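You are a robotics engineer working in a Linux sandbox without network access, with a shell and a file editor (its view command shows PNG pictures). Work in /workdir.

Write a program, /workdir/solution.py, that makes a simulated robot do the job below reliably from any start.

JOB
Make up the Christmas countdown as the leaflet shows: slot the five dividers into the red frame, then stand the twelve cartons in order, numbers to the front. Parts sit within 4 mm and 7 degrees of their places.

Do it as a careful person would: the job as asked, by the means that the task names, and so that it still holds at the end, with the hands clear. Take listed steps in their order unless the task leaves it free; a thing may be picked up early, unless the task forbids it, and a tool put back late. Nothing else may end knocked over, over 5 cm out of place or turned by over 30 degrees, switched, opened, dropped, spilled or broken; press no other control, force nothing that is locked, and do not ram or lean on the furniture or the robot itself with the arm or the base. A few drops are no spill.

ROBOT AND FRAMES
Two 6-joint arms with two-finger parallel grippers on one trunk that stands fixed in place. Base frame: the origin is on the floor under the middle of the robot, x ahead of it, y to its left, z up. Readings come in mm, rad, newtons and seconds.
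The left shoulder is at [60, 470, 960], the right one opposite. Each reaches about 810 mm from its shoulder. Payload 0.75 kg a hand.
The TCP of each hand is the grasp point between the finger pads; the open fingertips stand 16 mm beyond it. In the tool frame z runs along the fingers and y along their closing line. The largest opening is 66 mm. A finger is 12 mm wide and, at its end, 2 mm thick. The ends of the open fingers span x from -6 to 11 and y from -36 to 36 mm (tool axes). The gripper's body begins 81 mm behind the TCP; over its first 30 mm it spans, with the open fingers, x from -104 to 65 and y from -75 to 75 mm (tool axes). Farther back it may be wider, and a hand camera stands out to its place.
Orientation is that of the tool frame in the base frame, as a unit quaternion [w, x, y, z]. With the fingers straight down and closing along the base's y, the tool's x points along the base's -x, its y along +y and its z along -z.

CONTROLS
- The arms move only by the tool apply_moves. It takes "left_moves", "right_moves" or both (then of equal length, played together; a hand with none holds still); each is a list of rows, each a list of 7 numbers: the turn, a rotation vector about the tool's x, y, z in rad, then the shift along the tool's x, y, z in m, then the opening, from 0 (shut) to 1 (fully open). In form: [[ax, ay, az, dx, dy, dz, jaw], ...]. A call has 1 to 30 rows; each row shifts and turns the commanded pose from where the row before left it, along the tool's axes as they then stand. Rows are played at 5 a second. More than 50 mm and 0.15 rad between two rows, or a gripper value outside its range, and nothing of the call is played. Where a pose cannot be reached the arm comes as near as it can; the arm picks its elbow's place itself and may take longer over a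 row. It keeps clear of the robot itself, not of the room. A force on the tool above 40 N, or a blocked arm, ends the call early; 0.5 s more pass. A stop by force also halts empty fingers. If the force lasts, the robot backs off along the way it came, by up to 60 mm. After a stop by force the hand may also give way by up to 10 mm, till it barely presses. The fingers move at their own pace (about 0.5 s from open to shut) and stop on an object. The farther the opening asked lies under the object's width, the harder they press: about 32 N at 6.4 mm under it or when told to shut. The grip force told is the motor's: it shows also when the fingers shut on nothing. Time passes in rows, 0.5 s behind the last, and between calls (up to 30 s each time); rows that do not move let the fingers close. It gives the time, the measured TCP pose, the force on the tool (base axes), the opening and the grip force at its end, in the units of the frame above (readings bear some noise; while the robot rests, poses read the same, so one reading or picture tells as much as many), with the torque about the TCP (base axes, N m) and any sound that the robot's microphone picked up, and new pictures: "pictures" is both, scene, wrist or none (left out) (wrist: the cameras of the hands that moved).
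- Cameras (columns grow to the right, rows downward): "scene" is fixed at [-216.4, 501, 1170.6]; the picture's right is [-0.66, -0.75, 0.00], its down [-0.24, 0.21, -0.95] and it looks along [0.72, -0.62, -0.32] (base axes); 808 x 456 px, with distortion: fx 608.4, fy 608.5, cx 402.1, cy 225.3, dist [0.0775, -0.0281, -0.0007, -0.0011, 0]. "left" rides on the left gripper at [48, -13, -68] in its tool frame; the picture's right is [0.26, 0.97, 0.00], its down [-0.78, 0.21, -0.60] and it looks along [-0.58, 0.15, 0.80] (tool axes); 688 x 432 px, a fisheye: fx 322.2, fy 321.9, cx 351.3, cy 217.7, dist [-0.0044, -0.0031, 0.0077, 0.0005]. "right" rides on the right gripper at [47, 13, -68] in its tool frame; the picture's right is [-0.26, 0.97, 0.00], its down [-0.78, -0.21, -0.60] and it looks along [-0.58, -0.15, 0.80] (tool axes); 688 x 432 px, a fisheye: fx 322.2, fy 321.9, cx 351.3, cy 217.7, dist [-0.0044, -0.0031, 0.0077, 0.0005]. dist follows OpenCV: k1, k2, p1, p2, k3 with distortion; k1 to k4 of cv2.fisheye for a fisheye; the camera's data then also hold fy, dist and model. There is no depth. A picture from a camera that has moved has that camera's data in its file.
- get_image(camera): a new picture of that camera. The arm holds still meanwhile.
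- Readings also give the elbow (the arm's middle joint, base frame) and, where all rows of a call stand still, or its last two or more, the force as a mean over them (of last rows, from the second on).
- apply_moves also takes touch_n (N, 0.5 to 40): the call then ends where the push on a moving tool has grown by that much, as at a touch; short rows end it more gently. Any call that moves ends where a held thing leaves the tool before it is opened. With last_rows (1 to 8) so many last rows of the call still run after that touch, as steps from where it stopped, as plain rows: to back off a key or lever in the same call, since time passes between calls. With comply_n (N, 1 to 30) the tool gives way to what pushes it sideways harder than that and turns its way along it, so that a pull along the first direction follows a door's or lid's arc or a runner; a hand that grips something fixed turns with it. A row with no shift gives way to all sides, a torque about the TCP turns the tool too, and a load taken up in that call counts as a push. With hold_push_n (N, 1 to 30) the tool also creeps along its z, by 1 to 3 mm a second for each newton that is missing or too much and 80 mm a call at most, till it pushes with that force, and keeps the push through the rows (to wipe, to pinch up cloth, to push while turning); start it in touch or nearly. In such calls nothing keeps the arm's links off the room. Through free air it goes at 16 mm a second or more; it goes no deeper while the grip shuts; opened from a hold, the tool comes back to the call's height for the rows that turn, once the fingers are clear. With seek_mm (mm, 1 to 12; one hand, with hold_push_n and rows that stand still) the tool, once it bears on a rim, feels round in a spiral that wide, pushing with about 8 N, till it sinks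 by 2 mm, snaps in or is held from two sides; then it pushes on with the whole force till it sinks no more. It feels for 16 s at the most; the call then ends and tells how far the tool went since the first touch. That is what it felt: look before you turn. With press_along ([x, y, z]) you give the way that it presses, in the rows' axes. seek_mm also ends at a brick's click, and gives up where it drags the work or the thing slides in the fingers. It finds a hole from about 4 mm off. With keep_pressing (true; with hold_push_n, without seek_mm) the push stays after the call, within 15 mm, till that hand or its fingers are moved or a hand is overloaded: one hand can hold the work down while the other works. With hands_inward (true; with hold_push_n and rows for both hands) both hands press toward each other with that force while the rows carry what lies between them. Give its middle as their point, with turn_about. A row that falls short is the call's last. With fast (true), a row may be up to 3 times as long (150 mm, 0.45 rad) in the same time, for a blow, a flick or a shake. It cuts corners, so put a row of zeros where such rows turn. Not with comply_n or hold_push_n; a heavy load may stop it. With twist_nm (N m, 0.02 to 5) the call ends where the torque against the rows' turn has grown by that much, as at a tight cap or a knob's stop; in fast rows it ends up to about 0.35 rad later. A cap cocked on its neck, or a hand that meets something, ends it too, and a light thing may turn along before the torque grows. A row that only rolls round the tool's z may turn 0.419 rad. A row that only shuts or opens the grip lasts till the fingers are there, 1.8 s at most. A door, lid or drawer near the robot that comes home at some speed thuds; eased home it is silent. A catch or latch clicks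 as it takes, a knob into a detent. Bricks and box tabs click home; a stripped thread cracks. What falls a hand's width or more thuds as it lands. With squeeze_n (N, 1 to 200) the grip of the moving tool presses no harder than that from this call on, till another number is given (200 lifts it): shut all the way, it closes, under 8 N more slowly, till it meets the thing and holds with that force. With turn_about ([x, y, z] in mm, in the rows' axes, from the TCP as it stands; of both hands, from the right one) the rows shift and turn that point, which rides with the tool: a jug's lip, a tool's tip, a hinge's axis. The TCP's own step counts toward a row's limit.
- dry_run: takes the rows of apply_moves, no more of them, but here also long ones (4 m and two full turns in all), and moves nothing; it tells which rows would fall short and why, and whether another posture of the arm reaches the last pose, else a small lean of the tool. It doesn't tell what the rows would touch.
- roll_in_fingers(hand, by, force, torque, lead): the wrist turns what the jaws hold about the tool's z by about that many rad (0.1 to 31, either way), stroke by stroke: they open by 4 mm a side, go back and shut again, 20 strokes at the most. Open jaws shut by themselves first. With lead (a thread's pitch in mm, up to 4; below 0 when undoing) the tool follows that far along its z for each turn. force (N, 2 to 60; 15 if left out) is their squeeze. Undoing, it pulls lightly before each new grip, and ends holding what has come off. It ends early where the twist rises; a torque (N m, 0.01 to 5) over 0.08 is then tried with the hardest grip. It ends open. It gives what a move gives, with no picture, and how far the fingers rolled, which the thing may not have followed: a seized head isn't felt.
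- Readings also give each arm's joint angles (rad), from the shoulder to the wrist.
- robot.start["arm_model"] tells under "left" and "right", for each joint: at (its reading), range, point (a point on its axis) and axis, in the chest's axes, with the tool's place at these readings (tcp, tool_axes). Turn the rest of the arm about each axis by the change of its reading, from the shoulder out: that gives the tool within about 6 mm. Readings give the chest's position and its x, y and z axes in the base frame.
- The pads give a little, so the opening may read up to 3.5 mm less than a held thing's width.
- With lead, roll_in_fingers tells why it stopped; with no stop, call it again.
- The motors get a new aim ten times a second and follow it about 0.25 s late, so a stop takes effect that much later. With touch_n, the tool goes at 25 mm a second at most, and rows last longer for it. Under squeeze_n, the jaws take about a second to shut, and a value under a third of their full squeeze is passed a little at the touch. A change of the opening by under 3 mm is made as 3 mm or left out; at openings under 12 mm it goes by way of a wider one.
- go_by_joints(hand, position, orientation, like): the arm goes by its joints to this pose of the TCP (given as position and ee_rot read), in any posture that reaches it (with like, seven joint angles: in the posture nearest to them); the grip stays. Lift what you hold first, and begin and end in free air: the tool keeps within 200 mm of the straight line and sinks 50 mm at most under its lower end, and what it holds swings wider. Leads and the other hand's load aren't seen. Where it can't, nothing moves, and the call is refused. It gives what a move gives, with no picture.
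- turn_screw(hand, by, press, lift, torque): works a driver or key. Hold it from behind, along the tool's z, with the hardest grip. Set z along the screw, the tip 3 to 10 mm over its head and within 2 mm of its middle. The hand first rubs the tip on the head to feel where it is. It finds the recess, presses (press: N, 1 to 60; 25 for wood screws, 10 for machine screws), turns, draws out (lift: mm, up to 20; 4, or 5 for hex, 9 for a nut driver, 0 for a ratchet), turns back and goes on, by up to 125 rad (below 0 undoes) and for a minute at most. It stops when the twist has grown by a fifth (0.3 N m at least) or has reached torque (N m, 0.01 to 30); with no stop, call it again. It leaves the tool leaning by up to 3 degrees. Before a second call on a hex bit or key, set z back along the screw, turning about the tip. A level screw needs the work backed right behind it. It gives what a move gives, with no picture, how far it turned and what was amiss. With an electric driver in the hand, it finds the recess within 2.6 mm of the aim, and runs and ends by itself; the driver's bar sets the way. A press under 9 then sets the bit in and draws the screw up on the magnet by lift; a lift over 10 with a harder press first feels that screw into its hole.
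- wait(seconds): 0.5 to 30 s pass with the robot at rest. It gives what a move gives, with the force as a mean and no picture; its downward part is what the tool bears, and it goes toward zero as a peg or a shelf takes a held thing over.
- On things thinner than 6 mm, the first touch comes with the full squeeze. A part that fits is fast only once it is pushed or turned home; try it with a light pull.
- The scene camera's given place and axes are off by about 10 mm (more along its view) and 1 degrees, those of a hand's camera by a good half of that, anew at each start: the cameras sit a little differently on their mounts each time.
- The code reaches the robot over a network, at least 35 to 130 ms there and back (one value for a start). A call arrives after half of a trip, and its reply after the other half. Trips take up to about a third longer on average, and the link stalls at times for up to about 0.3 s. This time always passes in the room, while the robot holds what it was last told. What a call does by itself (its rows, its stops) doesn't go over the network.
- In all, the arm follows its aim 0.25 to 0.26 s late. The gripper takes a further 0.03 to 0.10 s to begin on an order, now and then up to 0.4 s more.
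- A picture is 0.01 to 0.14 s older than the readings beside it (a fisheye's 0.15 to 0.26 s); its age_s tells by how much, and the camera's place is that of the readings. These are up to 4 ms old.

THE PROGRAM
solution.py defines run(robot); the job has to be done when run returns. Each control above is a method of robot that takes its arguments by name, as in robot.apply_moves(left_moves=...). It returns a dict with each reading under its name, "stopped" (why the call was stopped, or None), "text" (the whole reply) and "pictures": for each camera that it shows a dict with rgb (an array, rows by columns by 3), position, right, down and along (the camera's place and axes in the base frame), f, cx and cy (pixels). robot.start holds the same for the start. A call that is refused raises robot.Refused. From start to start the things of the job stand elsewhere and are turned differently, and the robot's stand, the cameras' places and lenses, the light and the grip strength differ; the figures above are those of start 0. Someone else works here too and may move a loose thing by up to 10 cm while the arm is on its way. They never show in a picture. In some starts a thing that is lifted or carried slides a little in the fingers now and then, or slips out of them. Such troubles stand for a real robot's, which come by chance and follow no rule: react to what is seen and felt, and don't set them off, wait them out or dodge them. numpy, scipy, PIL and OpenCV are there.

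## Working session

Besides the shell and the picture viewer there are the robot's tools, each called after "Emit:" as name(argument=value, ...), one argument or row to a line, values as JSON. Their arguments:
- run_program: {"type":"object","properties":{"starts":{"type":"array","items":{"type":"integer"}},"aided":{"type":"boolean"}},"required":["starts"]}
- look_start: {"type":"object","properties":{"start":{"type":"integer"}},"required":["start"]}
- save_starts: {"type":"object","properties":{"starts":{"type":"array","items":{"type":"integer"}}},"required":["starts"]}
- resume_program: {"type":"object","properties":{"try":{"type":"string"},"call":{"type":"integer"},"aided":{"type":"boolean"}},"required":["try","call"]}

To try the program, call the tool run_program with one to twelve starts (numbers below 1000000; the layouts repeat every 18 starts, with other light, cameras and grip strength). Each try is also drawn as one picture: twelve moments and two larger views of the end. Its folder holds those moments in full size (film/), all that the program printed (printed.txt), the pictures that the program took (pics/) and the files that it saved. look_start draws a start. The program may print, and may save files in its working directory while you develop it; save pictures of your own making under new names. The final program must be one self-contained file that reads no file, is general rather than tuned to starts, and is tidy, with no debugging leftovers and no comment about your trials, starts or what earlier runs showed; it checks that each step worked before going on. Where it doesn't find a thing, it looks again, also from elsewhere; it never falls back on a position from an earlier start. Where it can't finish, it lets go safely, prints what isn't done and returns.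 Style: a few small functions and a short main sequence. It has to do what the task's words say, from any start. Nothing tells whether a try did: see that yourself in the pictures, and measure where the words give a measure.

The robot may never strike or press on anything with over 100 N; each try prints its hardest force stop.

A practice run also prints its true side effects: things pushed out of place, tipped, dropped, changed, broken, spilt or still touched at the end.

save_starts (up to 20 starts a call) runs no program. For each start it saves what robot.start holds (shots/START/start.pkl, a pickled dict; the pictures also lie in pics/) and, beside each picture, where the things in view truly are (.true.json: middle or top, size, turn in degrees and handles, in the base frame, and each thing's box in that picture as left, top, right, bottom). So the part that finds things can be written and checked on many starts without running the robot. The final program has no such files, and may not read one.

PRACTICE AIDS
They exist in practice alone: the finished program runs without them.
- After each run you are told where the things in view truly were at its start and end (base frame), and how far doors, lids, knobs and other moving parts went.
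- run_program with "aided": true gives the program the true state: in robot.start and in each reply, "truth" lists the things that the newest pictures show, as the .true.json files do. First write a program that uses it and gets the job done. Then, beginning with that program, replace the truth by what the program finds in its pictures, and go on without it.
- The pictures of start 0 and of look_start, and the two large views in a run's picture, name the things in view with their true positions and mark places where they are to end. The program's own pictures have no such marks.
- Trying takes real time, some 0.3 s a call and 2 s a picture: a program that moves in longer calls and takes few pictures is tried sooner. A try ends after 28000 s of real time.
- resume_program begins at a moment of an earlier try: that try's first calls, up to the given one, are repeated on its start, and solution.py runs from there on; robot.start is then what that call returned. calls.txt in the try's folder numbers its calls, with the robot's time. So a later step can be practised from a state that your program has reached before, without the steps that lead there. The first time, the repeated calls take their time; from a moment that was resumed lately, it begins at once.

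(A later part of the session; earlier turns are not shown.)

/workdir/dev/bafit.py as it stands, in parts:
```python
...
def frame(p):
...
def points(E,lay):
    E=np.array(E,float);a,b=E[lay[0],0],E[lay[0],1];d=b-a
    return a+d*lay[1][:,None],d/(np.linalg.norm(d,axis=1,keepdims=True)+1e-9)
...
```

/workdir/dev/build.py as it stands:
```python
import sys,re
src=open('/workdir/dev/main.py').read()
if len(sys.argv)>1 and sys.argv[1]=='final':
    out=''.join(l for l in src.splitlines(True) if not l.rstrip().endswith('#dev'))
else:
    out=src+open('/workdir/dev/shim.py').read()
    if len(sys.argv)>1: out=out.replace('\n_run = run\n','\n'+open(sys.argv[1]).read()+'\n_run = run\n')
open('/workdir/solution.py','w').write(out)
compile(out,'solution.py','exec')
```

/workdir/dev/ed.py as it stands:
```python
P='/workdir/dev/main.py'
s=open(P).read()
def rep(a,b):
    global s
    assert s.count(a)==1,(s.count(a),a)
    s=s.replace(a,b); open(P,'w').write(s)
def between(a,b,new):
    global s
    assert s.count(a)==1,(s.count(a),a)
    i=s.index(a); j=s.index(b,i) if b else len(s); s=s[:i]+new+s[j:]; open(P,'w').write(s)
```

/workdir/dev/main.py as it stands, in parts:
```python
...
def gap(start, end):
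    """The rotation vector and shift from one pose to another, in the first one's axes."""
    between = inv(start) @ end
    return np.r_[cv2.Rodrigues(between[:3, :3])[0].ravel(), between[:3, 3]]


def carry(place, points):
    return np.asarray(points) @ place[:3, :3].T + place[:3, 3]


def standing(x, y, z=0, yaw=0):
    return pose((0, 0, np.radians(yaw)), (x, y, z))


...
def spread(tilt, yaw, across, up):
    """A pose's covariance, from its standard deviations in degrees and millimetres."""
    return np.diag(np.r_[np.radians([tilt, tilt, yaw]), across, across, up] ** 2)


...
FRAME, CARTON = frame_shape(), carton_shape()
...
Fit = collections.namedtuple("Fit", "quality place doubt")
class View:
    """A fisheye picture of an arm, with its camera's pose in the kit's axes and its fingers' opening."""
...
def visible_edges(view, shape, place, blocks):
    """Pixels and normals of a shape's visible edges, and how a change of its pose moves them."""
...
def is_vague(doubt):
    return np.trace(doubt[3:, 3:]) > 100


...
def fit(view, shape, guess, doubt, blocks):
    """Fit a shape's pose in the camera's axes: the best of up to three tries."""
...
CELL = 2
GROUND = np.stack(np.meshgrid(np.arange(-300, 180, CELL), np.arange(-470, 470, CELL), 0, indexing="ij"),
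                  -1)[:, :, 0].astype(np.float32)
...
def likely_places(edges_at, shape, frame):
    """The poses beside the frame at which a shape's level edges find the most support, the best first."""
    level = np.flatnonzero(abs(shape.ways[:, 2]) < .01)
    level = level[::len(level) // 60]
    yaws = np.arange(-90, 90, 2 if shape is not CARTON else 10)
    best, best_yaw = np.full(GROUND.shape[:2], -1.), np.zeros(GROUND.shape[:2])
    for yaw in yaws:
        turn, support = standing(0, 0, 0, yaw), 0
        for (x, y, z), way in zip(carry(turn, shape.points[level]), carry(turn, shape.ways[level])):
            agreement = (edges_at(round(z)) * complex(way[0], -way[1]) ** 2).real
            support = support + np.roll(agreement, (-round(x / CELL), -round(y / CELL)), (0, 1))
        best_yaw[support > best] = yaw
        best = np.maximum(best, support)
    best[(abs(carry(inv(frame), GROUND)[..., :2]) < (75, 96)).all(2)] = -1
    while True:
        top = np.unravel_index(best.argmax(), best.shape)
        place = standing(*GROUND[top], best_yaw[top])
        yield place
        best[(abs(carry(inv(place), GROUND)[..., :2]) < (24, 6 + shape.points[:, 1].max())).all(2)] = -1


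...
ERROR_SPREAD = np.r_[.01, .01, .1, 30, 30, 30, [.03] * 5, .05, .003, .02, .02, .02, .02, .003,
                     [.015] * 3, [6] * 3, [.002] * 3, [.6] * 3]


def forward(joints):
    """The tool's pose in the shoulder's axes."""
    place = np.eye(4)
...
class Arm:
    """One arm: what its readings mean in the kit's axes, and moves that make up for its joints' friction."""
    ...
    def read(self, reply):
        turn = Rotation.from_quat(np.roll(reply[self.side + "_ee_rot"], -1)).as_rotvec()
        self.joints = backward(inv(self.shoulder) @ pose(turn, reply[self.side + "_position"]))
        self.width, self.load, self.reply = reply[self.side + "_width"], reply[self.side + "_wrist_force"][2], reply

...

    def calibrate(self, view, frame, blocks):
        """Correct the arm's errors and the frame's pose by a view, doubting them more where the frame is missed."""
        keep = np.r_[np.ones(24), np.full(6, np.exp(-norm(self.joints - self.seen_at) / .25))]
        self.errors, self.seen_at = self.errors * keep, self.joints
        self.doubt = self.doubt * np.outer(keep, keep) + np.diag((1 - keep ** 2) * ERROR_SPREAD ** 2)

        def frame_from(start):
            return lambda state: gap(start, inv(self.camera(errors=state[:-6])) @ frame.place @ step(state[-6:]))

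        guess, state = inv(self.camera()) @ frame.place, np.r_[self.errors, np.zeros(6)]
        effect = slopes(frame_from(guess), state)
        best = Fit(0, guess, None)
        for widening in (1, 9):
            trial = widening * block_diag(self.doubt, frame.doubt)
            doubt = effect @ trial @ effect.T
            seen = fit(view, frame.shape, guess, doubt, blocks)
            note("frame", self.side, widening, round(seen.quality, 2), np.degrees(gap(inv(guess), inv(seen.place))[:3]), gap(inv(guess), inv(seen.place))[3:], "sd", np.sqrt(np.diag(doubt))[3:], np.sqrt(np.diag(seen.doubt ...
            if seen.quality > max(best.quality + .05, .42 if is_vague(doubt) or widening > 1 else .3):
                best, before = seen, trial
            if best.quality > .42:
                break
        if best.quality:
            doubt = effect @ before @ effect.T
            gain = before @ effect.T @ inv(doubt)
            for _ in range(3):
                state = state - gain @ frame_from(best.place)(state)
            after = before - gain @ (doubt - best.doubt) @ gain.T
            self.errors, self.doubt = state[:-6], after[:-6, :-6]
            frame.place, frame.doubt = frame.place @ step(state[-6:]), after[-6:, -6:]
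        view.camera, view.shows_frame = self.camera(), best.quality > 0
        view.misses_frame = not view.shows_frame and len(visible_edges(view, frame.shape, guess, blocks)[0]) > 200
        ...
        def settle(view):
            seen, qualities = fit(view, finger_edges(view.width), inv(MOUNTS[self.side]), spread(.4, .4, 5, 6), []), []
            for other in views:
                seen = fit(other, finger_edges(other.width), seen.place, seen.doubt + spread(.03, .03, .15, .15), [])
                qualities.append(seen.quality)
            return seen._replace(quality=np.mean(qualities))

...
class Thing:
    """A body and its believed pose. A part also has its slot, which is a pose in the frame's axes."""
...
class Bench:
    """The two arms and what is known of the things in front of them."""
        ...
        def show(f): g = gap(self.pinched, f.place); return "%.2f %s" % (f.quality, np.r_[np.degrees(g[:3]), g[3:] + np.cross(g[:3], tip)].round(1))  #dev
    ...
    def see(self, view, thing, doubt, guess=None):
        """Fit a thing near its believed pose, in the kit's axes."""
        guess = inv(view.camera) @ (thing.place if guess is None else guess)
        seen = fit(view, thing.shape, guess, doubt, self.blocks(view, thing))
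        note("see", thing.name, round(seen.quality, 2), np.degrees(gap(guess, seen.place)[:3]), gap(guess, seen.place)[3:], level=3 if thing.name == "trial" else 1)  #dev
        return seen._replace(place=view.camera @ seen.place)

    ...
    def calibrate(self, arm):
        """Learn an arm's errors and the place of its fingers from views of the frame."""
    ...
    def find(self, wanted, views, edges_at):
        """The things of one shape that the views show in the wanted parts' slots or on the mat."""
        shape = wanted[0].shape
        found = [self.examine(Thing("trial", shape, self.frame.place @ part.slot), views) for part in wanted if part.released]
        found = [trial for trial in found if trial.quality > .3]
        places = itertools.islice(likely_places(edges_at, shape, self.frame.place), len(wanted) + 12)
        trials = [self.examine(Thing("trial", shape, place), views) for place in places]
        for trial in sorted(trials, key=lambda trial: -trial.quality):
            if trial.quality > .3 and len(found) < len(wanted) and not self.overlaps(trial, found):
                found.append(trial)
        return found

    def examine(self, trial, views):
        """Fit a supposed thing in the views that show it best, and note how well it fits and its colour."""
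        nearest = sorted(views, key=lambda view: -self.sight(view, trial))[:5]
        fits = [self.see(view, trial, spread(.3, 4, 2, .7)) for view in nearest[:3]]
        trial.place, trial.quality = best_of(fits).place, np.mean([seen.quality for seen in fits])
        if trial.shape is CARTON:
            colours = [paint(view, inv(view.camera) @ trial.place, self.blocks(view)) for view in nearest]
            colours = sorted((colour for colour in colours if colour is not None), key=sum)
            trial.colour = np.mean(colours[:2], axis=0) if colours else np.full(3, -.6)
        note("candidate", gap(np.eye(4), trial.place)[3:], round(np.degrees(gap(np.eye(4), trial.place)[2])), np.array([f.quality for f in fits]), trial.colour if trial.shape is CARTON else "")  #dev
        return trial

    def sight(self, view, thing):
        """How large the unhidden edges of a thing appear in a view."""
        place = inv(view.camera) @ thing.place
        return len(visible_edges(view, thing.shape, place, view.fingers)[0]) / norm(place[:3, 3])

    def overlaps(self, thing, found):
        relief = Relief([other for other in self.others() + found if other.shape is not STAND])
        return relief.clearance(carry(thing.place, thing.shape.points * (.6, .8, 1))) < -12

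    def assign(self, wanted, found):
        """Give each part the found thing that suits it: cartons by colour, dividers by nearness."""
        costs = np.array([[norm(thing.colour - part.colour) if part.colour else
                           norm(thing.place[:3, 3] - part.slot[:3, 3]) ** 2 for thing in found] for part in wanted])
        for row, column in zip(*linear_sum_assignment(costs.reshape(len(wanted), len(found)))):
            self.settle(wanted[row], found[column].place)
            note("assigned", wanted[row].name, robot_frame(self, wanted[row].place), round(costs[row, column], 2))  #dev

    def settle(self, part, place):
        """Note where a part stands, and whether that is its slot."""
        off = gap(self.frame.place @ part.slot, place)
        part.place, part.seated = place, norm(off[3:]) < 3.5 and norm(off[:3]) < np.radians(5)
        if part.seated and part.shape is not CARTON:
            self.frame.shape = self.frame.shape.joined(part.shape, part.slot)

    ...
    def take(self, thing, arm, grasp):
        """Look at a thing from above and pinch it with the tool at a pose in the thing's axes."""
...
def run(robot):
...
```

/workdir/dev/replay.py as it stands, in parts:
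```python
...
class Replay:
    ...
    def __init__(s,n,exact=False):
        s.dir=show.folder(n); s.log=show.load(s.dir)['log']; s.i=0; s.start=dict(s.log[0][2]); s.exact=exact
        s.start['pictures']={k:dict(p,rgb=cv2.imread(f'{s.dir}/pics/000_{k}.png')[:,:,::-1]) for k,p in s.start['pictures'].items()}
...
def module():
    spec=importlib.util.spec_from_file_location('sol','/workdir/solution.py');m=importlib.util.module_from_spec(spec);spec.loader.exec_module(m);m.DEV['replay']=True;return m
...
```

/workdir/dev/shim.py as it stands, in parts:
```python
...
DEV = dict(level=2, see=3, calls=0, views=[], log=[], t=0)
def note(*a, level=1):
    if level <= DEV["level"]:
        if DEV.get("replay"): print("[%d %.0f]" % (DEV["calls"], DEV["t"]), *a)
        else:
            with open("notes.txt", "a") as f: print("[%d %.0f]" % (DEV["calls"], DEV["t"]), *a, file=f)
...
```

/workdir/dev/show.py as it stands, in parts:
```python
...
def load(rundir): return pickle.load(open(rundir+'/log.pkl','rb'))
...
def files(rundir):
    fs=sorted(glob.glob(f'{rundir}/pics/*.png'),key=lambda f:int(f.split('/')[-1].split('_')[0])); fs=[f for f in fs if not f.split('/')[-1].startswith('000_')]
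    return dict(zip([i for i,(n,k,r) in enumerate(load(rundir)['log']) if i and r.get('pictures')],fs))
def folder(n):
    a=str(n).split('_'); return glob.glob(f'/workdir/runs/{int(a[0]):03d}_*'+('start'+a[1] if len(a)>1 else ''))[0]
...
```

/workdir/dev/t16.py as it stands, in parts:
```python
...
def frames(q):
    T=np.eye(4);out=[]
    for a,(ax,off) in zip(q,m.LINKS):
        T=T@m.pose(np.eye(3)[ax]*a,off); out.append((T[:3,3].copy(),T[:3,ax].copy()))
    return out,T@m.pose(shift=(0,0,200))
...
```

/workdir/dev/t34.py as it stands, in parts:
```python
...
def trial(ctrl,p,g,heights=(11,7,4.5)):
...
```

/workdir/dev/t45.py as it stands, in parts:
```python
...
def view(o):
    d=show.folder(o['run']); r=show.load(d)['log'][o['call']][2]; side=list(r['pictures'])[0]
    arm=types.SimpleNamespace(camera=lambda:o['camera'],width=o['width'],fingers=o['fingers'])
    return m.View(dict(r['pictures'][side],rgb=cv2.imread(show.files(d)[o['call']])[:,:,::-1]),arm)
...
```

View /workdir/dev/a.png

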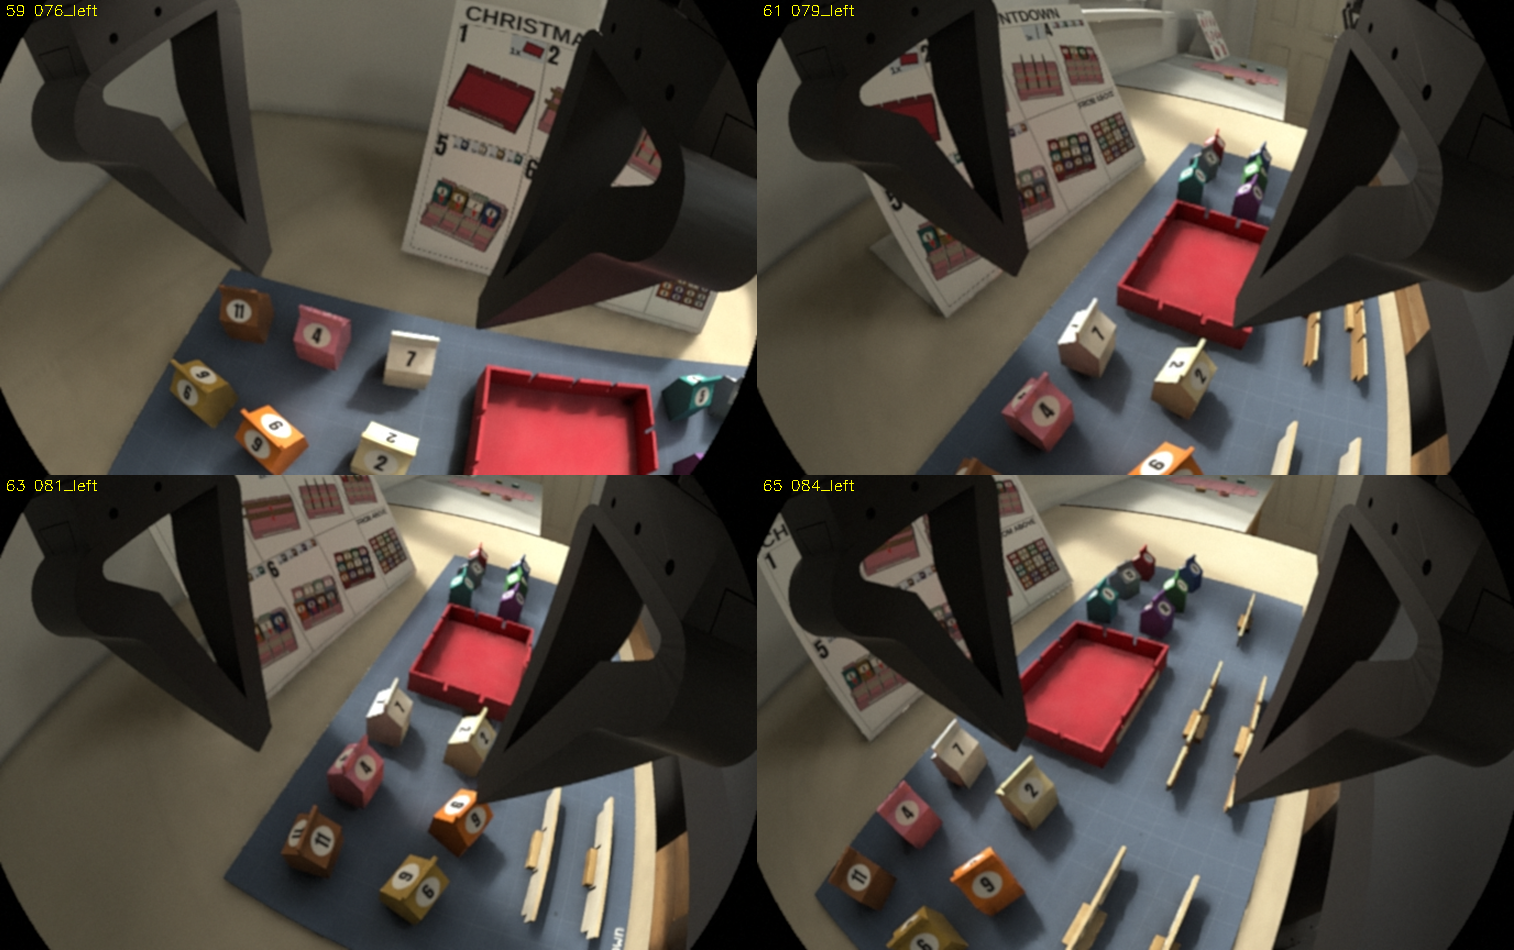

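```bash
cd /workdir/dev; cat > t52.py <<'E'
import replay,show,sys,pickle,numpy as np,t30,glob,io,contextlib
from multiprocessing import Pool
def job(n):
    m=t30.own(n); m.DEV['level']=0; r=replay.Replay(n,True); r.mod=m; out=[]; find=m.Bench.find; frames=[]; cal=m.Arm.calibrate; take=m.Bench.take; taken=[]
    def f(self,wanted,views,edges_at):
        if not out or out[-1]['call']!=m.DEV['calls']:
            out.append(dict(run=n,call=m.DEV['calls'],views=[dict(run=n,call=v.call,camera=v.camera,fingers=v.arm.fingers,width=v.width) for v in views],frame=self.frame.place,seated=[(p.name,p.place) for p in self.parts if p.seated],fixed=[(t.name,t.place) for t in self.fixed]))
        return find(self,wanted,views,edges_at)
    def t(self,thing,arm,grasp):
        take(self,thing,arm,grasp); taken.append((m.DEV['calls'],thing.name,thing.place))
    def c(self,view,frame,blocks):
        before=np.linalg.inv(view.camera)@frame.place
        cal(self,view,frame,blocks); p=np.linalg.inv(view.camera)@frame.place
        b=B[0]
        frames.append(dict(run=n,call=m.DEV['calls'],camera=view.camera,fingers=self.fingers,width=view.width,place=p,before=before,blocks=blocks,shows=view.shows_frame,seated=[k for k,q in enumerate(b.parts) if q.seated],held=b.held and b.held.name,edges=len(m.visible_edges(view,frame.shape,p,blocks)[0])))
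    B=[]; init=m.Bench.__init__
    def i(self,robot): B.append(self); init(self,robot)
    m.Bench.__init__=i; m.Bench.find=f; m.Bench.take=t; m.Arm.calibrate=c
    with contextlib.redirect_stdout(io.StringIO()): m.run(r)
    for o in out: o['taken']=taken
    print(n,len(out),len(frames),flush=True)
    return out,frames
import os; os.environ['OMP_NUM_THREADS']='1'
with Pool(2) as p: R=p.map(job,[d.split('/')[-1][1:3]+'_'+d.split('start')[1] for d in sorted(glob.glob('/workdir/runs/02[01]_*'))],1)
pickle.dump((sum((r[0] for r in R),[]),sum((r[1] for r in R),[])),open('surveys.pkl','wb'))
E
export OMP_NUM_THREADS=1 OPENBLAS_NUM_THREADS=1; time timeout 570 python t52.py 2>&1 | tr '\n' ';'
```

```text
20_102 1 131;20_103 1 142;20_105 1 79;20_104 1 118;20_109 1 88;20_106 1 126;20_111 1 131;20_110 2 149;20_118 1 79;20_116 2 152;20_17 1 147;20_7 1 107;21_206 1 131;21_205 2 163;21_207 2 149;21_208 1 126;21_209 1 129;21_210 4 189;21_212 1 142;21_211 3 135;21_213 1 139;21_214 1 134;
real	9m30.026s
user	0m0.304s
sys	0m0.034s
```

```bash
cd /workdir/dev; ls -la surveys.pkl 2>&1; pgrep -af t52 | head -3; mkdir -p sv; python - <<'E'
s=open('t52.py').read()
s=s.replace("    print(n,len(out),len(frames),flush=True)\n    return out,frames\n","    pickle.dump((out,frames),open(f'sv/{n}.pkl','wb')); print(n,len(out),len(frames),flush=True)\n")
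s=s[:s.index("import os;")]+"import os\nwith Pool(2) as p: p.map(job,[n for n in sys.argv[1:] if not os.path.exists(f'sv/{n}.pkl')],1)\n"
open('t52.py','w').write(s)
E
export OMP_NUM_THREADS=1 OPENBLAS_NUM_THREADS=1; python t52.py $(ls -d ../runs/02[01]_* | sed -E 's/.*\/0([0-9]+)_start/\1_/') > t52.out 2>&1; tr '\n' ';' < t52.out
```

```text
ls: cannot access 'surveys.pkl': No such file or directory
Still running in the background as job /tmp/bash_jobs.1000/9a141992a4f0 (pid 7271).
```

```bash
cd /workdir/dev; cat > t53.py <<'E'
import replay,show,sys,pickle,numpy as np,cv2,collections,types,glob,functools,itertools
m=replay.module(); m.DEV['level']=0
def view(o):
    d=show.folder(o['run']); r=show.load(d)['log'][o['call']][2]; side=list(r['pictures'])[0]
    arm=types.SimpleNamespace(camera=lambda:o['camera'],width=o['width'],fingers=o['fingers'])
    return m.View(dict(r['pictures'][side],rgb=cv2.imread(show.files(d)[o['call']])[:,:,::-1]),arm)
def surveys():
    return [s for f in sorted(glob.glob('sv/*.pkl')) for s in pickle.load(open(f,'rb'))[0]]
def bench(s):
    b=m.Bench.__new__(m.Bench); A=m.Arm; m.Arm=lambda *a:None
    try: b.__init__(None)
    finally: m.Arm=A
    b.frame.place=s['frame']
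    for p in b.parts:
        for n,pl in s['seated']:
            if n==p.name: b.settle(p,b.frame.place@p.slot)
    return b
def shape_of(name): return m.CARTON if 'carton' in name else m.LONG if 'long' in name else m.SHORT
E
cat > t54.py <<'E'
from t53 import *
from multiprocessing import Pool
def job(s):
    b=bench(s); V=[view(o) for o in s['views']]; E=functools.cache(functools.partial(m.level_edges,V)); out={}; truth=[]
    for shape,tag in((m.CARTON,'C'),(m.LONG,'L'),(m.SHORT,'S')):
        W=[p for p in b.parts if p.shape is shape and not p.seated]
        if not W: continue
        T=[b.examine(m.Thing('trial',shape,p),V) for p in itertools.islice(m.likely_places(E,shape,b.frame.place),len(W)+(30 if tag=='C' else 12))]
        for k,t in enumerate(T): t.rank=k
        F=[];rest=[]
        for t in sorted(T,key=lambda t:-t.quality):
            if not b.overlaps(t,F): (F if len(F)<len(W) else rest).append(t)
        b.assign(W,F); truth+=[(tag,t.place,t.quality) for t in F]
        out[tag]='%s min %.2f rank %d/%d false %.2f'%(tag,min(t.quality for t in F),max(t.rank for t in F)+1,len(W),rest[0].quality if rest else 0)
    print(s['run'],s['call'],' | '.join(out.values()),flush=True)
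    return (s['run'],s['call']),truth
with Pool(2) as p: pickle.dump(dict(p.map(job,surveys(),1)),open('sv_truth.pkl','wb'))
E
export OMP_NUM_THREADS=1 OPENBLAS_NUM_THREADS=1; time python t54.py
```

```text
multiprocessing.pool.RemoteTraceback: 
"""
Traceback (most recent call last):
  File "/workdir/dev/t54.py", line 13, in job
    b.assign(W,F); truth+=[(tag,t.place,t.quality) for t in F]
    ~~~~~~~~^^^^^
  File "/workdir/solution.py", line 944, in assign
    note("assigned", wanted[row].name, robot_frame(self, wanted[row].place), round(costs[row, column], 2))  #dev
                                       ~~~~~~~~~~~^^^^^^^^^^^^^^^^^^^^^^^^^
  File "/workdir/solution.py", line 1243, in robot_frame
    T = inv(bench.arms[0].placement()) @ place
            ^^^^^^^^^^^^^^^^^^^^^^^
AttributeError: 'NoneType' object has no attribute 'placement'
"""

The above exception was the direct cause of the following exception:

Traceback (most recent call last):
  File "/workdir/dev/t54.py", line 17, in <module>
    with Pool(2) as p: pickle.dump(dict(p.map(job,surveys(),1)),open('sv_truth.pkl','wb'))
                                        ~~~~~^^^^^^^^^^^^^^^^^
AttributeError: 'NoneType' object has no attribute 'placement'

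real	1m34.712s
user	3m3.787s
sys	0m1.070s
```

```bash
cd /workdir/dev; sed -i "s/^m=replay.module(); m.DEV\['level'\]=0/m=replay.module(); m.DEV['level']=0; m.robot_frame=lambda *a:0/" t53.py; export OMP_NUM_THREADS=1 OPENBLAS_NUM_THREADS=1; time python t54.py
```

```text
20_102 66 C min 0.47 rank 12/12 false 0.17 | L min 0.49 rank 2/2 false 0.25 | S min 0.39 rank 5/3 false 0.22
20_103 66 C min 0.38 rank 16/12 false 0.17 | L min 0.44 rank 2/2 false 0.28 | S min 0.40 rank 7/3 false 0.25
20_105 66 C min 0.43 rank 14/12 false 0.16 | L min 0.49 rank 2/2 false 0.28 | S min 0.44 rank 7/3 false 0.24
20_104 67 C min 0.36 rank 12/12 false 0.23 | L min 0.50 rank 2/2 false 0.25 | S min 0.41 rank 7/3 false 0.21
20_106 68 C min 0.36 rank 13/12 false 0.16 | L min 0.45 rank 2/2 false 0.23 | S min 0.35 rank 6/3 false 0.22
20_109 66 C min 0.46 rank 12/12 false 0.18 | L min 0.50 rank 2/2 false 0.27 | S min 0.44 rank 5/3 false 0.24
20_110 352 C min 0.44 rank 9/9 false 0.21
20_110 66 C min 0.47 rank 13/12 false 0.18 | L min 0.48 rank 2/2 false 0.23 | S min 0.46 rank 5/3 false 0.23
20_111 67 C min 0.45 rank 12/12 false 0.27 | L min 0.53 rank 2/2 false 0.25 | S min 0.43 rank 4/3 false 0.20
20_116 609 C min 0.54 rank 1/1 false 0.16
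20_116 68 C min 0.48 rank 13/12 false 0.17 | L min 0.49 rank 2/2 false 0.26 | S min 0.48 rank 7/3 false 0.26
20_118 66 C min 0.51 rank 13/12 false 0.17 | L min 0.48 rank 2/2 false 0.26 | S min 0.48 rank 5/3 false 0.23
20_17 67 C min 0.44 rank 14/12 false 0.17 | L min 0.48 rank 2/2 false 0.26 | S min 0.42 rank 6/3 false 0.25
20_7 68 C min 0.37 rank 12/12 false 0.15 | L min 0.42 rank 2/2 false 0.22 | S min 0.42 rank 5/3 false 0.23
21_205 68 C min 0.42 rank 12/12 false 0.16 | L min 0.40 rank 2/2 false 0.25 | S min 0.38 rank 5/3 false 0.21
21_205 351 C min 0.43 rank 11/10 false 0.16
21_206 68 C min 0.45 rank 12/12 false 0.16 | L min 0.52 rank 2/2 false 0.25 | S min 0.44 rank 6/3 false 0.23
21_207 67 C min 0.50 rank 14/12 false 0.17 | L min 0.49 rank 2/2 false 0.24 | S min 0.45 rank 6/3 false 0.23
21_207 565 C min 0.49 rank 1/1 false 0.17
21_208 66 C min 0.45 rank 12/12 false 0.18 | L min 0.45 rank 2/2 false 0.29 | S min 0.44 rank 5/3 false 0.26
21_209 66 C min 0.41 rank 13/12 false 0.14 | L min 0.35 rank 2/2 false 0.21 | S min 0.40 rank 5/3 false 0.20
21_210 67 C min 0.39 rank 29/12 false 0.19 | L min 0.33 rank 2/2 false 0.22 | S min 0.33 rank 3/3 false 0.22
21_210 100 C min 0.37 rank 22/12 false 0.16 | L min 0.33 rank 2/2 false 0.22 | S min 0.29 rank 5/3 false 0.23
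21_210 419 C min 0.40 rank 10/9 false 0.18
21_210 133 C min 0.38 rank 25/12 false 0.14 | L min 0.35 rank 2/2 false 0.21 | S min 0.31 rank 4/3 false 0.21
21_211 66 C min 0.33 rank 30/12 false 0.20 | L min 0.37 rank 3/2 false 0.22 | S min 0.34 rank 4/3 false 0.25
21_211 99 C min 0.37 rank 27/12 false 0.20 | L min 0.35 rank 2/2 false 0.25 | S min 0.36 rank 4/3 false 0.25
21_211 132 C min 0.39 rank 34/12 false 0.17 | L min 0.43 rank 3/2 false 0.21 | S min 0.31 rank 5/3 false 0.23
21_212 66 C min 0.47 rank 12/12 false 0.23 | L min 0.42 rank 2/2 false 0.25 | S min 0.44 rank 5/3 false 0.26
21_213 67 C min 0.44 rank 14/12 false 0.20 | L min 0.55 rank 2/2 false 0.27 | S min 0.44 rank 6/3 false 0.22
21_214 68 C min 0.44 rank 12/12 false 0.17 | L min 0.48 rank 2/2 false 0.22 | S min 0.36 rank 6/3 false 0.22
21_215 300 C min 0.49 rank 12/12 false 0.18
21_215 67 C min 0.47 rank 13/12 false 0.18 | L min 0.51 rank 2/2 false 0.23 | S min 0.40 rank 5/3 false 0.22
21_216 67 C min 0.42 rank 16/12 false 0.17 | L min 0.39 rank 2/2 false 0.27 | S min 0.42 rank 7/3 false 0.24
real	3m7.122s
user	5m59.585s
sys	0m2.017s
```

```bash
cd /workdir/dev; cat > t55.py <<'E'
from t53 import *
from multiprocessing import Pool
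from numpy.linalg import inv,norm
TR=pickle.load(open('sv_truth.pkl','rb')); GROUND=m.GROUND; CELL=m.CELL; carry=m.carry; standing=m.standing
def supports(edges_at,shape):
    level = np.flatnonzero(abs(shape.ways[:, 2]) < .01); level = level[::len(level) // 60]
    out=[]
    for yaw in np.arange(-90, 90, 2 if shape is not m.CARTON else 10):
        turn, support = standing(0, 0, 0, yaw), 0
        for (x, y, z), way in zip(carry(turn, shape.points[level]), carry(turn, shape.ways[level])):
            agreement = (edges_at(round(z)) * complex(way[0], -way[1]) ** 2).real
            support = support + np.roll(agreement, (-round(x / CELL), -round(y / CELL)), (0, 1))
        out.append((yaw,support))
    return out
def places(S,shape,frame,k,f,mode):
    best, best_yaw = np.full(GROUND.shape[:2], -1.), np.zeros(GROUND.shape[:2])
    for yaw,support in S:
        on=np.rint(carry(standing(0,0,0,yaw),(0,f*2*shape.points[:,1].max(),0))[:2]/CELL).astype(int)
        a,b=np.roll(support,on,(0,1)),np.roll(support,-on,(0,1))
        support=support-k*((a+b)/2 if mode=='mean' else np.maximum(a,b).clip(0))
        best_yaw[support > best] = yaw
        best = np.maximum(best, support)
    best[(abs(carry(inv(frame), GROUND)[..., :2]) < (75, 96)).all(2)] = -1
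    while True:
        top = np.unravel_index(best.argmax(), best.shape)
        place = standing(*GROUND[top], best_yaw[top])
        yield place
        best[(abs(carry(inv(place), GROUND)[..., :2]) < (24, 6 + shape.points[:, 1].max())).all(2)] = -1
VAR=[(0,1,'mean'),(.5,1,'mean'),(1,1,'mean'),(.5,1,'max'),(1,1,'max'),(.7,.6,'mean'),(.7,.6,'max')]
def job(s):
    V=[view(o) for o in s['views']]; E=functools.cache(functools.partial(m.level_edges,V)); res={}
    for shape,tag in((m.CARTON,'C'),(m.LONG,'L'),(m.SHORT,'S')):
        T=[p for t,p,q in TR[s['run'],s['call']] if t==tag]
        if not T: continue
        S=supports(E,shape)
        for var in VAR:
            P=list(itertools.islice(places(S,shape,s['frame'],*var),50))
            d=np.array([[norm(p[:2,3]-t[:2,3]) for p in P] for t in T]); ok=d<6
            res[tag,var]=(max(np.where(ok.any(1),ok.argmax(1),99))+1-len(T), max(d.min(1)))
    return res
with Pool(2) as p: R=p.map(job,surveys(),1)
for tag in 'CLS':
  for var in VAR: print(tag,var,sorted(int(r[tag,var][0]) for r in R if (tag,var) in r)[-12:],'dist %.1f'%max(r[tag,var][1] for r in R if (tag,var) in r))
E
export OMP_NUM_THREADS=1 OPENBLAS_NUM_THREADS=1; time python t55.py
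```

```text
C (0, 1, 'mean') [2, 2, 2, 2, 4, 4, 10, 13, 15, 17, 18, 22] dist 3.3
C (0.5, 1, 'mean') [0, 0, 0, 0, 0, 0, 0, 0, 0, 0, 0, 3] dist 3.3
C (1, 1, 'mean') [0, 0, 0, 0, 0, 0, 0, 1, 1, 1, 3, 3] dist 3.3
C (0.5, 1, 'max') [0, 0, 0, 0, 0, 0, 0, 0, 0, 0, 1, 1] dist 3.3
C (1, 1, 'max') [0, 0, 0, 0, 0, 0, 0, 0, 1, 1, 1, 2] dist 3.3
C (0.7, 0.6, 'mean') [0, 0, 0, 0, 0, 0, 0, 0, 0, 1, 1, 1] dist 3.0
C (0.7, 0.6, 'max') [0, 0, 0, 0, 0, 0, 0, 0, 0, 0, 0, 1] dist 3.7
L (0, 1, 'mean') [0, 0, 0, 0, 0, 0, 0, 0, 0, 0, 1, 1] dist 1.8
L (0.5, 1, 'mean') [0, 0, 0, 0, 0, 0, 0, 0, 1, 1, 2, 2] dist 1.9
L (1, 1, 'mean') [1, 1, 2, 2, 2, 2, 4, 4, 4, 5, 8, 98] dist 7.3
L (0.5, 1, 'max') [0, 0, 0, 0, 0, 0, 0, 1, 1, 1, 1, 2] dist 2.4
L (1, 1, 'max') [2, 2, 8, 98, 98, 98, 98, 98, 98, 98, 98, 98] dist 9.4
L (0.7, 0.6, 'mean') [0, 0, 0, 0, 0, 0, 0, 0, 0, 0, 0, 0] dist 4.2
L (0.7, 0.6, 'max') [0, 0, 0, 0, 0, 0, 0, 0, 0, 0, 0, 0] dist 3.9
S (0, 1, 'mean') [2, 3, 3, 3, 3, 3, 3, 4, 4, 4, 4, 4] dist 3.3
S (0.5, 1, 'mean') [0, 0, 0, 0, 0, 0, 0, 0, 0, 1, 1, 1] dist 3.3
S (1, 1, 'mean') [0, 0, 0, 0, 0, 0, 0, 0, 0, 0, 0, 0] dist 3.3
S (0.5, 1, 'max') [2, 2, 2, 2, 2, 2, 2, 2, 2, 2, 2, 3] dist 4.0
S (1, 1, 'max') [1, 1, 1, 1, 1, 1, 1, 1, 1, 2, 2, 3] dist 4.6
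S (0.7, 0.6, 'mean') [0, 0, 0, 0, 0, 0, 0, 0, 0, 0, 0, 1] dist 3.6
S (0.7, 0.6, 'max') [0, 0, 1, 1, 1, 1, 1, 1, 1, 2, 2, 2] dist 4.4
real	2m3.041s
user	3m55.381s
sys	0m2.929s
```

```bash
cd /workdir/dev; cp main.py main_v4.py; cat > e8.py <<'E'
from ed import *
rep('''    """The poses beside the frame at which a shape's level edges find the most support, the best first."""''',
'''    """The poses beside the frame with the most support for a shape's level edges and the least beyond its ends."""''')
rep('''        best_yaw[support > best] = yaw
''','''        length = np.rint(2 * half * turn[:2, 1] / CELL).astype(int)
        support -= (np.roll(support, length, (0, 1)) + np.roll(support, -length, (0, 1))) / 4
        best_yaw[support > best] = yaw
''')
rep('''    level = level[::len(level) // 60]
''','''    level, half = level[::len(level) // 60], shape.points[:, 1].max()
''')
rep("(24, 6 + shape.points[:, 1].max())","(24, 6 + half)")
E
python e8.py; cd ..; python dev/build.py; cd dev; cat > t56.py <<'E'
from t53 import *
from multiprocessing import Pool
from numpy.linalg import inv,norm
TR=pickle.load(open('sv_truth.pkl','rb'))
def job(s):
    b=bench(s); V=[view(o) for o in s['views']]; E=functools.cache(functools.partial(m.level_edges,V)); out=[]; A=TR[s['run'],s['call']]
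    for shape,tag in((m.CARTON,'C'),(m.LONG,'L'),(m.SHORT,'S')):
        T=[p for t,p,q in A if t==tag]
        if not T: continue
        for p in itertools.islice(m.likely_places(E,shape,b.frame.place),len(T)+12):
            t=m.Thing('trial',shape,p); near=sorted(V,key=lambda v:-b.sight(v,t))[:6]
            q=[b.see(v,t,m.spread(.3,4,2,.7)).quality for v in near]
            true=min(norm(p[:2,3]-x[:2,3]) for x in T)<6
            lap=b.overlaps(t,[m.Thing('x',dict(C=m.CARTON,L=m.LONG,S=m.SHORT)[k],x) for k,x,_ in A])
            if true or not lap: out.append((s['run'],tag,true,q,p[:2,3]))
    return out
with Pool(2) as p: R=sum(p.map(job,surveys(),1),[])
pickle.dump(R,open('sv_q.pkl','wb'))
E
cat > t57.py <<'E'
import pickle,numpy as np
R=pickle.load(open('sv_q.pkl','rb')); np.set_printoptions(precision=2)
F={'mean3':lambda q:np.mean(q[:3]),'mean4':lambda q:np.mean(q[:4]),'mean5':lambda q:np.mean(q[:5]),'mean6':lambda q:np.mean(q),'top2of4':lambda q:np.mean(sorted(q[:4])[-2:]),'top3of5':lambda q:np.mean(sorted(q[:5])[-3:]),'top3of6':lambda q:np.mean(sorted(q)[-3:]),'med5':lambda q:np.median(q[:5]),'max':max}
for tag in 'CLS':
  for k,f in F.items():
    t=np.sort([f(r[3]) for r in R if r[1]==tag and r[2]]); n=np.sort([f(r[3]) for r in R if r[1]==tag and not r[2]])
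    print(tag,k,'true',t[:4],'false',n[-4:],'ratio %.2f'%(t[:3].mean()/n[-3:].mean()))
E
export OMP_NUM_THREADS=1 OPENBLAS_NUM_THREADS=1; time python t56.py; python t57.py
```

```text
C mean3 true [0.33 0.34 0.35 0.36] false [0.23 0.24 0.25 0.27] ratio 1.34
C mean4 true [0.36 0.36 0.36 0.37] false [0.23 0.24 0.24 0.28] ratio 1.44
C mean5 true [0.35 0.36 0.36 0.37] false [0.22 0.23 0.24 0.26] ratio 1.47
C mean6 true [0.33 0.34 0.36 0.36] false [0.22 0.23 0.24 0.27] ratio 1.41
C top2of4 true [0.39 0.39 0.4  0.4 ] false [0.28 0.28 0.28 0.32] ratio 1.33
C top3of5 true [0.38 0.38 0.39 0.4 ] false [0.26 0.28 0.28 0.32] ratio 1.33
C top3of6 true [0.38 0.41 0.41 0.41] false [0.28 0.28 0.28 0.32] ratio 1.37
C med5 true [0.37 0.37 0.37 0.37] false [0.25 0.25 0.27 0.3 ] ratio 1.35
C max true [0.4  0.42 0.42 0.42] false [0.33 0.33 0.34 0.36] ratio 1.19
L mean3 true [0.33 0.33 0.34 0.35] false [0.24 0.25 0.25 0.25] ratio 1.33
L mean4 true [0.33 0.33 0.34 0.35] false [0.22 0.23 0.24 0.24] ratio 1.42
L mean5 true [0.32 0.34 0.34 0.35] false [0.22 0.23 0.23 0.23] ratio 1.48
L mean6 true [0.29 0.33 0.33 0.34] false [0.21 0.21 0.22 0.22] ratio 1.45
L top2of4 true [0.36 0.38 0.39 0.4 ] false [0.28 0.29 0.29 0.3 ] ratio 1.28
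L top3of5 true [0.38 0.39 0.39 0.39] false [0.25 0.26 0.26 0.27] ratio 1.47
L top3of6 true [0.38 0.39 0.39 0.39] false [0.26 0.26 0.27 0.28] ratio 1.42
L med5 true [0.34 0.35 0.35 0.36] false [0.23 0.23 0.24 0.24] ratio 1.48
L max true [0.39 0.39 0.41 0.43] false [0.32 0.33 0.35 0.38] ratio 1.14
S mean3 true [0.28 0.3  0.31 0.31] false [0.25 0.25 0.25 0.26] ratio 1.17
S mean4 true [0.27 0.29 0.29 0.29] false [0.24 0.24 0.24 0.25] ratio 1.16
S mean5 true [0.27 0.27 0.27 0.28] false [0.22 0.22 0.23 0.25] ratio 1.16
S mean6 true [0.24 0.26 0.26 0.27] false [0.19 0.19 0.19 0.2 ] ratio 1.32
S top2of4 true [0.3  0.32 0.33 0.34] false [0.29 0.31 0.31 0.32] ratio 1.02
S top3of5 true [0.29 0.3  0.33 0.33] false [0.27 0.27 0.27 0.29] ratio 1.12
S top3of6 true [0.29 0.3  0.33 0.33] false [0.27 0.27 0.27 0.29] ratio 1.12
S med5 true [0.25 0.27 0.28 0.28] false [0.25 0.26 0.26 0.26] ratio 1.03
S max true [0.3  0.32 0.34 0.35] false [0.33 0.33 0.35 0.35] ratio 0.93
real	3m20.352s
user	6m25.960s
sys	0m1.945s
```

```bash
cd /workdir/dev; cat > e9.py <<'E'
from ed import *
rep('''        shape = wanted[0].shape
        found = [self.examine(Thing("trial", shape, self.frame.place @ part.slot), views) for part in wanted if part.released]
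        found = [trial for trial in found if trial.quality > .3]
        places = itertools.islice(likely_places(edges_at, shape, self.frame.place), len(wanted) + 12)
''','''        shape = wanted[0].shape
        enough, spare = (.28, 12) if shape is CARTON else (.23, 5)
        found = [self.examine(Thing("trial", shape, self.frame.place @ part.slot), views) for part in wanted if part.released]
        found = [trial for trial in found if trial.quality > enough]
        places = itertools.islice(likely_places(edges_at, shape, self.frame.place), len(wanted) + spare)
''')
rep("if trial.quality > .3 and len(found)","if trial.quality > enough and len(found)")
rep("for view in nearest[:3]]","for view in nearest]")
E
python e9.py; cd ..; python dev/build.py; cd dev; cat > t58.py <<'E'
from t53 import *
from multiprocessing import Pool
from numpy.linalg import inv,norm
TR=pickle.load(open('sv_truth.pkl','rb'))
def job(s):
    b=bench(s); V=[view(o) for o in s['views']]; E=functools.cache(functools.partial(m.level_edges,V)); A=TR[s['run'],s['call']]; out=[]
    for shape,tag in((m.CARTON,'C'),(m.LONG,'L'),(m.SHORT,'S')):
        W=[p for p in b.parts if p.shape is shape and not p.seated]
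        if not W: continue
        F=b.find(W,V,E); b.assign(W,F); T=[p for t,p,q in A if t==tag]
        out.append((tag,len(F)-len(W),max(min(norm(f.place[:3,3]-t[:3,3]) for t in T) for f in F),min(f.quality for f in F)))
    return s['run'],out
with Pool(2) as p: R=p.map(job,surveys(),1)
for tag in 'CLS':
    a=np.array([o[1:] for r,O in R for o in O if o[0]==tag]); print(tag,'missing',a[:,0].min(),'dist',np.sort(a[:,1])[-4:],'q',np.sort(a[:,2])[:5])
E
export OMP_NUM_THREADS=1 OPENBLAS_NUM_THREADS=1; time python t58.py
```

```text
C missing 0.0 dist [1.64 1.64 2.25 2.79] q [0.35 0.36 0.36 0.37 0.38]
L missing 0.0 dist [0.5  0.66 1.06 2.02] q [0.33 0.34 0.34 0.35 0.37]
S missing 0.0 dist [1.46 1.51 1.64 1.7 ] q [0.26 0.27 0.29 0.33 0.33]
real	2m37.487s
user	5m2.376s
sys	0m2.038s
```

```bash
cd /workdir/dev; cat > e10.py <<'E'
from ed import *
rep('''                     [.015] * 3, [6] * 3, [.002] * 3, [.6] * 3]
''','''                     [.015] * 3, [6] * 3, [.002] * 3, [.6] * 3]
# Further doubts of an arm and of the frame: none, after a knock, and after the frame was moved.
JOLT = np.diag(ERROR_SPREAD ** 2 * np.repeat([.003, 8], [24, 6]))
SURPRISES = [0, block_diag(JOLT, spread(0, .5, 2, 0)), block_diag(JOLT, spread(0, 15, 40, 0))]
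''')
rep('''    def calibrate(self, view, frame, blocks):
''','''    def calibrate(self, view, frame, blocks, surprises):
''')
between('''        best = Fit(0, guess, None)
''','''        if best.quality:
''','''        best = Fit(0, guess, None)
        for surprise in surprises:
            trial = block_diag(self.doubt, frame.doubt) + surprise
            doubt = effect @ trial @ effect.T
            seen = fit(view, frame.shape, guess, doubt, blocks)
            note("frame", self.side, 1 if np.isscalar(surprise) else 9 if surprise[-2, -2] < 99 else 8, round(seen.quality, 2), np.degrees(gap(inv(guess), inv(seen.place))[:3]), gap(inv(guess), inv(seen.place))[3:], "sd", np.sqrt(np.diag(doubt))[3:], np.sqrt(np.diag(seen.doubt))[3:], "at", gap(np.eye(4), frame.place)[2:5] * (57.3, 1, 1))  #dev
            if seen.quality > max(best.quality + .1, .42 if is_vague(doubt) or np.any(surprise) else .3):
                best, before = seen, trial
            if best.quality > .42:
                break
''')
E
cat ed.py; python e10.py; sed -n '/def calibrate(self, view/,/def find_fingers/p' main.py | cut -c1-150
```

```text
P='/workdir/dev/main.py'
s=open(P).read()
def rep(a,b):
    global s
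    assert s.count(a)==1,(s.count(a),a)
    s=s.replace(a,b); open(P,'w').write(s)
def between(a,b,new):
    global s
    assert s.count(a)==1,(s.count(a),a)
    i=s.index(a); j=s.index(b,i) if b else len(s); s=s[:i]+new+s[j:]; open(P,'w').write(s)
    def calibrate(self, view, frame, blocks, surprises):
        """Correct the arm's errors and the frame's pose by a view, doubting them more where the frame is missed."""
        keep = np.r_[np.ones(24), np.full(6, np.exp(-norm(self.joints - self.seen_at) / .25))]
        self.errors, self.seen_at = self.errors * keep, self.joints
        self.doubt = self.doubt * np.outer(keep, keep) + np.diag((1 - keep ** 2) * ERROR_SPREAD ** 2)

        def frame_from(start):
            return lambda state: gap(start, inv(self.camera(errors=state[:-6])) @ frame.place @ step(state[-6:]))

        guess, state = inv(self.camera()) @ frame.place, np.r_[self.errors, np.zeros(6)]
        effect = slopes(frame_from(guess), state)
        best = Fit(0, guess, None)
        for surprise in surprises:
            trial = block_diag(self.doubt, frame.doubt) + surprise
            doubt = effect @ trial @ effect.T
            seen = fit(view, frame.shape, guess, doubt, blocks)
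            note("frame", self.side, 1 if np.isscalar(surprise) else 9 if surprise[-2, -2] < 99 else 8, round(seen.quality, 2), np.degrees(gap(inv(gue
            if seen.quality > max(best.quality + .1, .42 if is_vague(doubt) or np.any(surprise) else .3):
                best, before = seen, trial
            if best.quality > .42:
                break
        if best.quality:
            doubt = effect @ before @ effect.T
            gain = before @ effect.T @ inv(doubt)
            for _ in range(3):
                state = state - gain @ frame_from(best.place)(state)
            after = before - gain @ (doubt - best.doubt) @ gain.T
            self.errors, self.doubt = state[:-6], after[:-6, :-6]
            frame.place, frame.doubt = frame.place @ step(state[-6:]), after[-6:, -6:]
        view.camera, view.shows_frame = self.camera(), best.quality > 0
        view.misses_frame = not view.shows_frame and len(visible_edges(view, frame.shape, guess, blocks)[0]) > 200

    def find_fingers(self, views):
```

```bash
cd /workdir/dev; cat > t59.py <<'E'
import glob,re,numpy as np,pickle
for f in sorted(glob.glob('sv/*.pkl')):
    n=f[3:-4]; F={o['call']:o for o in pickle.load(open(f,'rb'))[1]}
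    Q={}
    for l in open('/workdir/runs/0%s_start%s/notes.txt'%tuple(n.split('_'))):
        m=re.match(r'\[(\d+) \d+\] frame (\w+) 1 ([\d.]+) ',l)
        if m: Q[int(m[1])]=(m[2],float(m[3]))
    L=sorted((Q[c][1],c,o['edges'],int(np.linalg.norm(o['place'][:3,3]))) for c,o in F.items() if o['edges']>200 and not (n=='21_211' and c>372))
    print(n,'med',[round(float(np.median([q for s,q in Q.values() if s==side])),2) for side in('left','right')],L[:4])
E
python t59.py
```

```text
20_102 med [0.6, 0.62] [(0.42, 54, 237, 405), (0.46, 314, 725, 343), (0.47, 56, 495, 418), (0.49, 181, 1386, 263)]
20_103 med [0.51, 0.66] [(0.35, 56, 454, 411), (0.35, 304, 967, 326), (0.41, 54, 220, 394), (0.42, 400, 646, 167)]
20_104 med [0.56, 0.61] [(0.38, 38, 300, 406), (0.39, 57, 520, 422), (0.42, 40, 430, 420), (0.42, 46, 1058, 464)]
20_105 med [0.71, 0.55] [(0.36, 236, 604, 405), (0.38, 39, 336, 412), (0.45, 45, 997, 453), (0.45, 133, 1000, 179)]
20_106 med [0.51, 0.58] [(0.06, 172, 1006, 181), (0.15, 176, 1202, 265), (0.27, 209, 990, 188), (0.36, 316, 974, 128)]
20_109 med [0.65, 0.69] [(0.42, 277, 584, 409), (0.5, 54, 383, 408), (0.54, 56, 494, 420), (0.54, 190, 1433, 263)]
20_110 med [0.64, 0.58] [(0.38, 338, 1309, 363), (0.47, 323, 803, 418), (0.47, 630, 803, 338), (0.49, 227, 1596, 266)]
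20_111 med [0.69, 0.64] [(0.27, 80, 417, 140), (0.42, 55, 271, 409), (0.49, 44, 1062, 391), (0.49, 325, 837, 343)]
20_116 med [0.65, 0.62] [(0.39, 244, 504, 417), (0.42, 605, 754, 487), (0.43, 639, 449, 245), (0.46, 45, 755, 390)]
20_118 med [0.69, 0.64] [(0.51, 37, 393, 406), (0.57, 39, 443, 416), (0.57, 45, 1032, 461), (0.58, 160, 1002, 372)]
20_17 med [0.59, 0.65] [(0.34, 528, 640, 184), (0.44, 57, 527, 424), (0.45, 239, 839, 425), (0.46, 159, 738, 152)]
20_7 med [0.48, 0.64] [(0.38, 154, 479, 169), (0.39, 58, 408, 410), (0.4, 206, 1365, 254), (0.4, 236, 1459, 253)]
21_205 med [0.55, 0.59] [(0.33, 552, 626, 179), (0.37, 237, 1501, 258), (0.38, 41, 401, 411), (0.39, 347, 843, 446)]
21_206 med [0.59, 0.68] [(0.43, 236, 528, 423), (0.46, 39, 251, 405), (0.47, 392, 553, 412), (0.49, 526, 201, 411)]
21_207 med [0.68, 0.68] [(0.46, 553, 529, 392), (0.48, 128, 821, 387), (0.48, 563, 810, 396), (0.5, 370, 475, 401)]
21_208 med [0.61, 0.65] [(0.43, 18, 840, 259), (0.48, 37, 352, 402), (0.49, 6, 946, 324), (0.49, 192, 1433, 259)]
21_209 med [0.56, 0.54] [(0.33, 54, 570, 406), (0.36, 37, 254, 402), (0.41, 580, 714, 317), (0.42, 383, 588, 406)]
21_210 med [0.53, 0.51] [(0.28, 405, 1012, 386), (0.3, 388, 1137, 380), (0.33, 390, 262, 413), (0.35, 280, 1544, 266)]
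21_211 med [0.46, 0.64] [(0.36, 372, 818, 353), (0.38, 226, 1356, 268), (0.39, 195, 1044, 372), (0.42, 89, 319, 414)]
21_212 med [0.7, 0.64] [(0.34, 511, 815, 206), (0.46, 236, 763, 427), (0.5, 473, 448, 412), (0.5, 634, 889, 295)]
21_213 med [0.63, 0.68] [(0.43, 46, 852, 462), (0.48, 246, 543, 411), (0.51, 167, 633, 115), (0.52, 616, 747, 333)]
21_214 med [0.65, 0.55] [(0.37, 229, 992, 404), (0.42, 210, 1052, 139), (0.42, 227, 1589, 258), (0.42, 605, 448, 250)]
21_215 med [0.63, 0.68] [(0.33, 571, 657, 184), (0.43, 279, 1198, 482), (0.44, 57, 534, 427), (0.45, 38, 297, 394)]
21_216 med [0.6, 0.56] [(0.33, 521, 774, 195), (0.42, 243, 1547, 254), (0.44, 40, 405, 413), (0.46, 38, 373, 398)]
```

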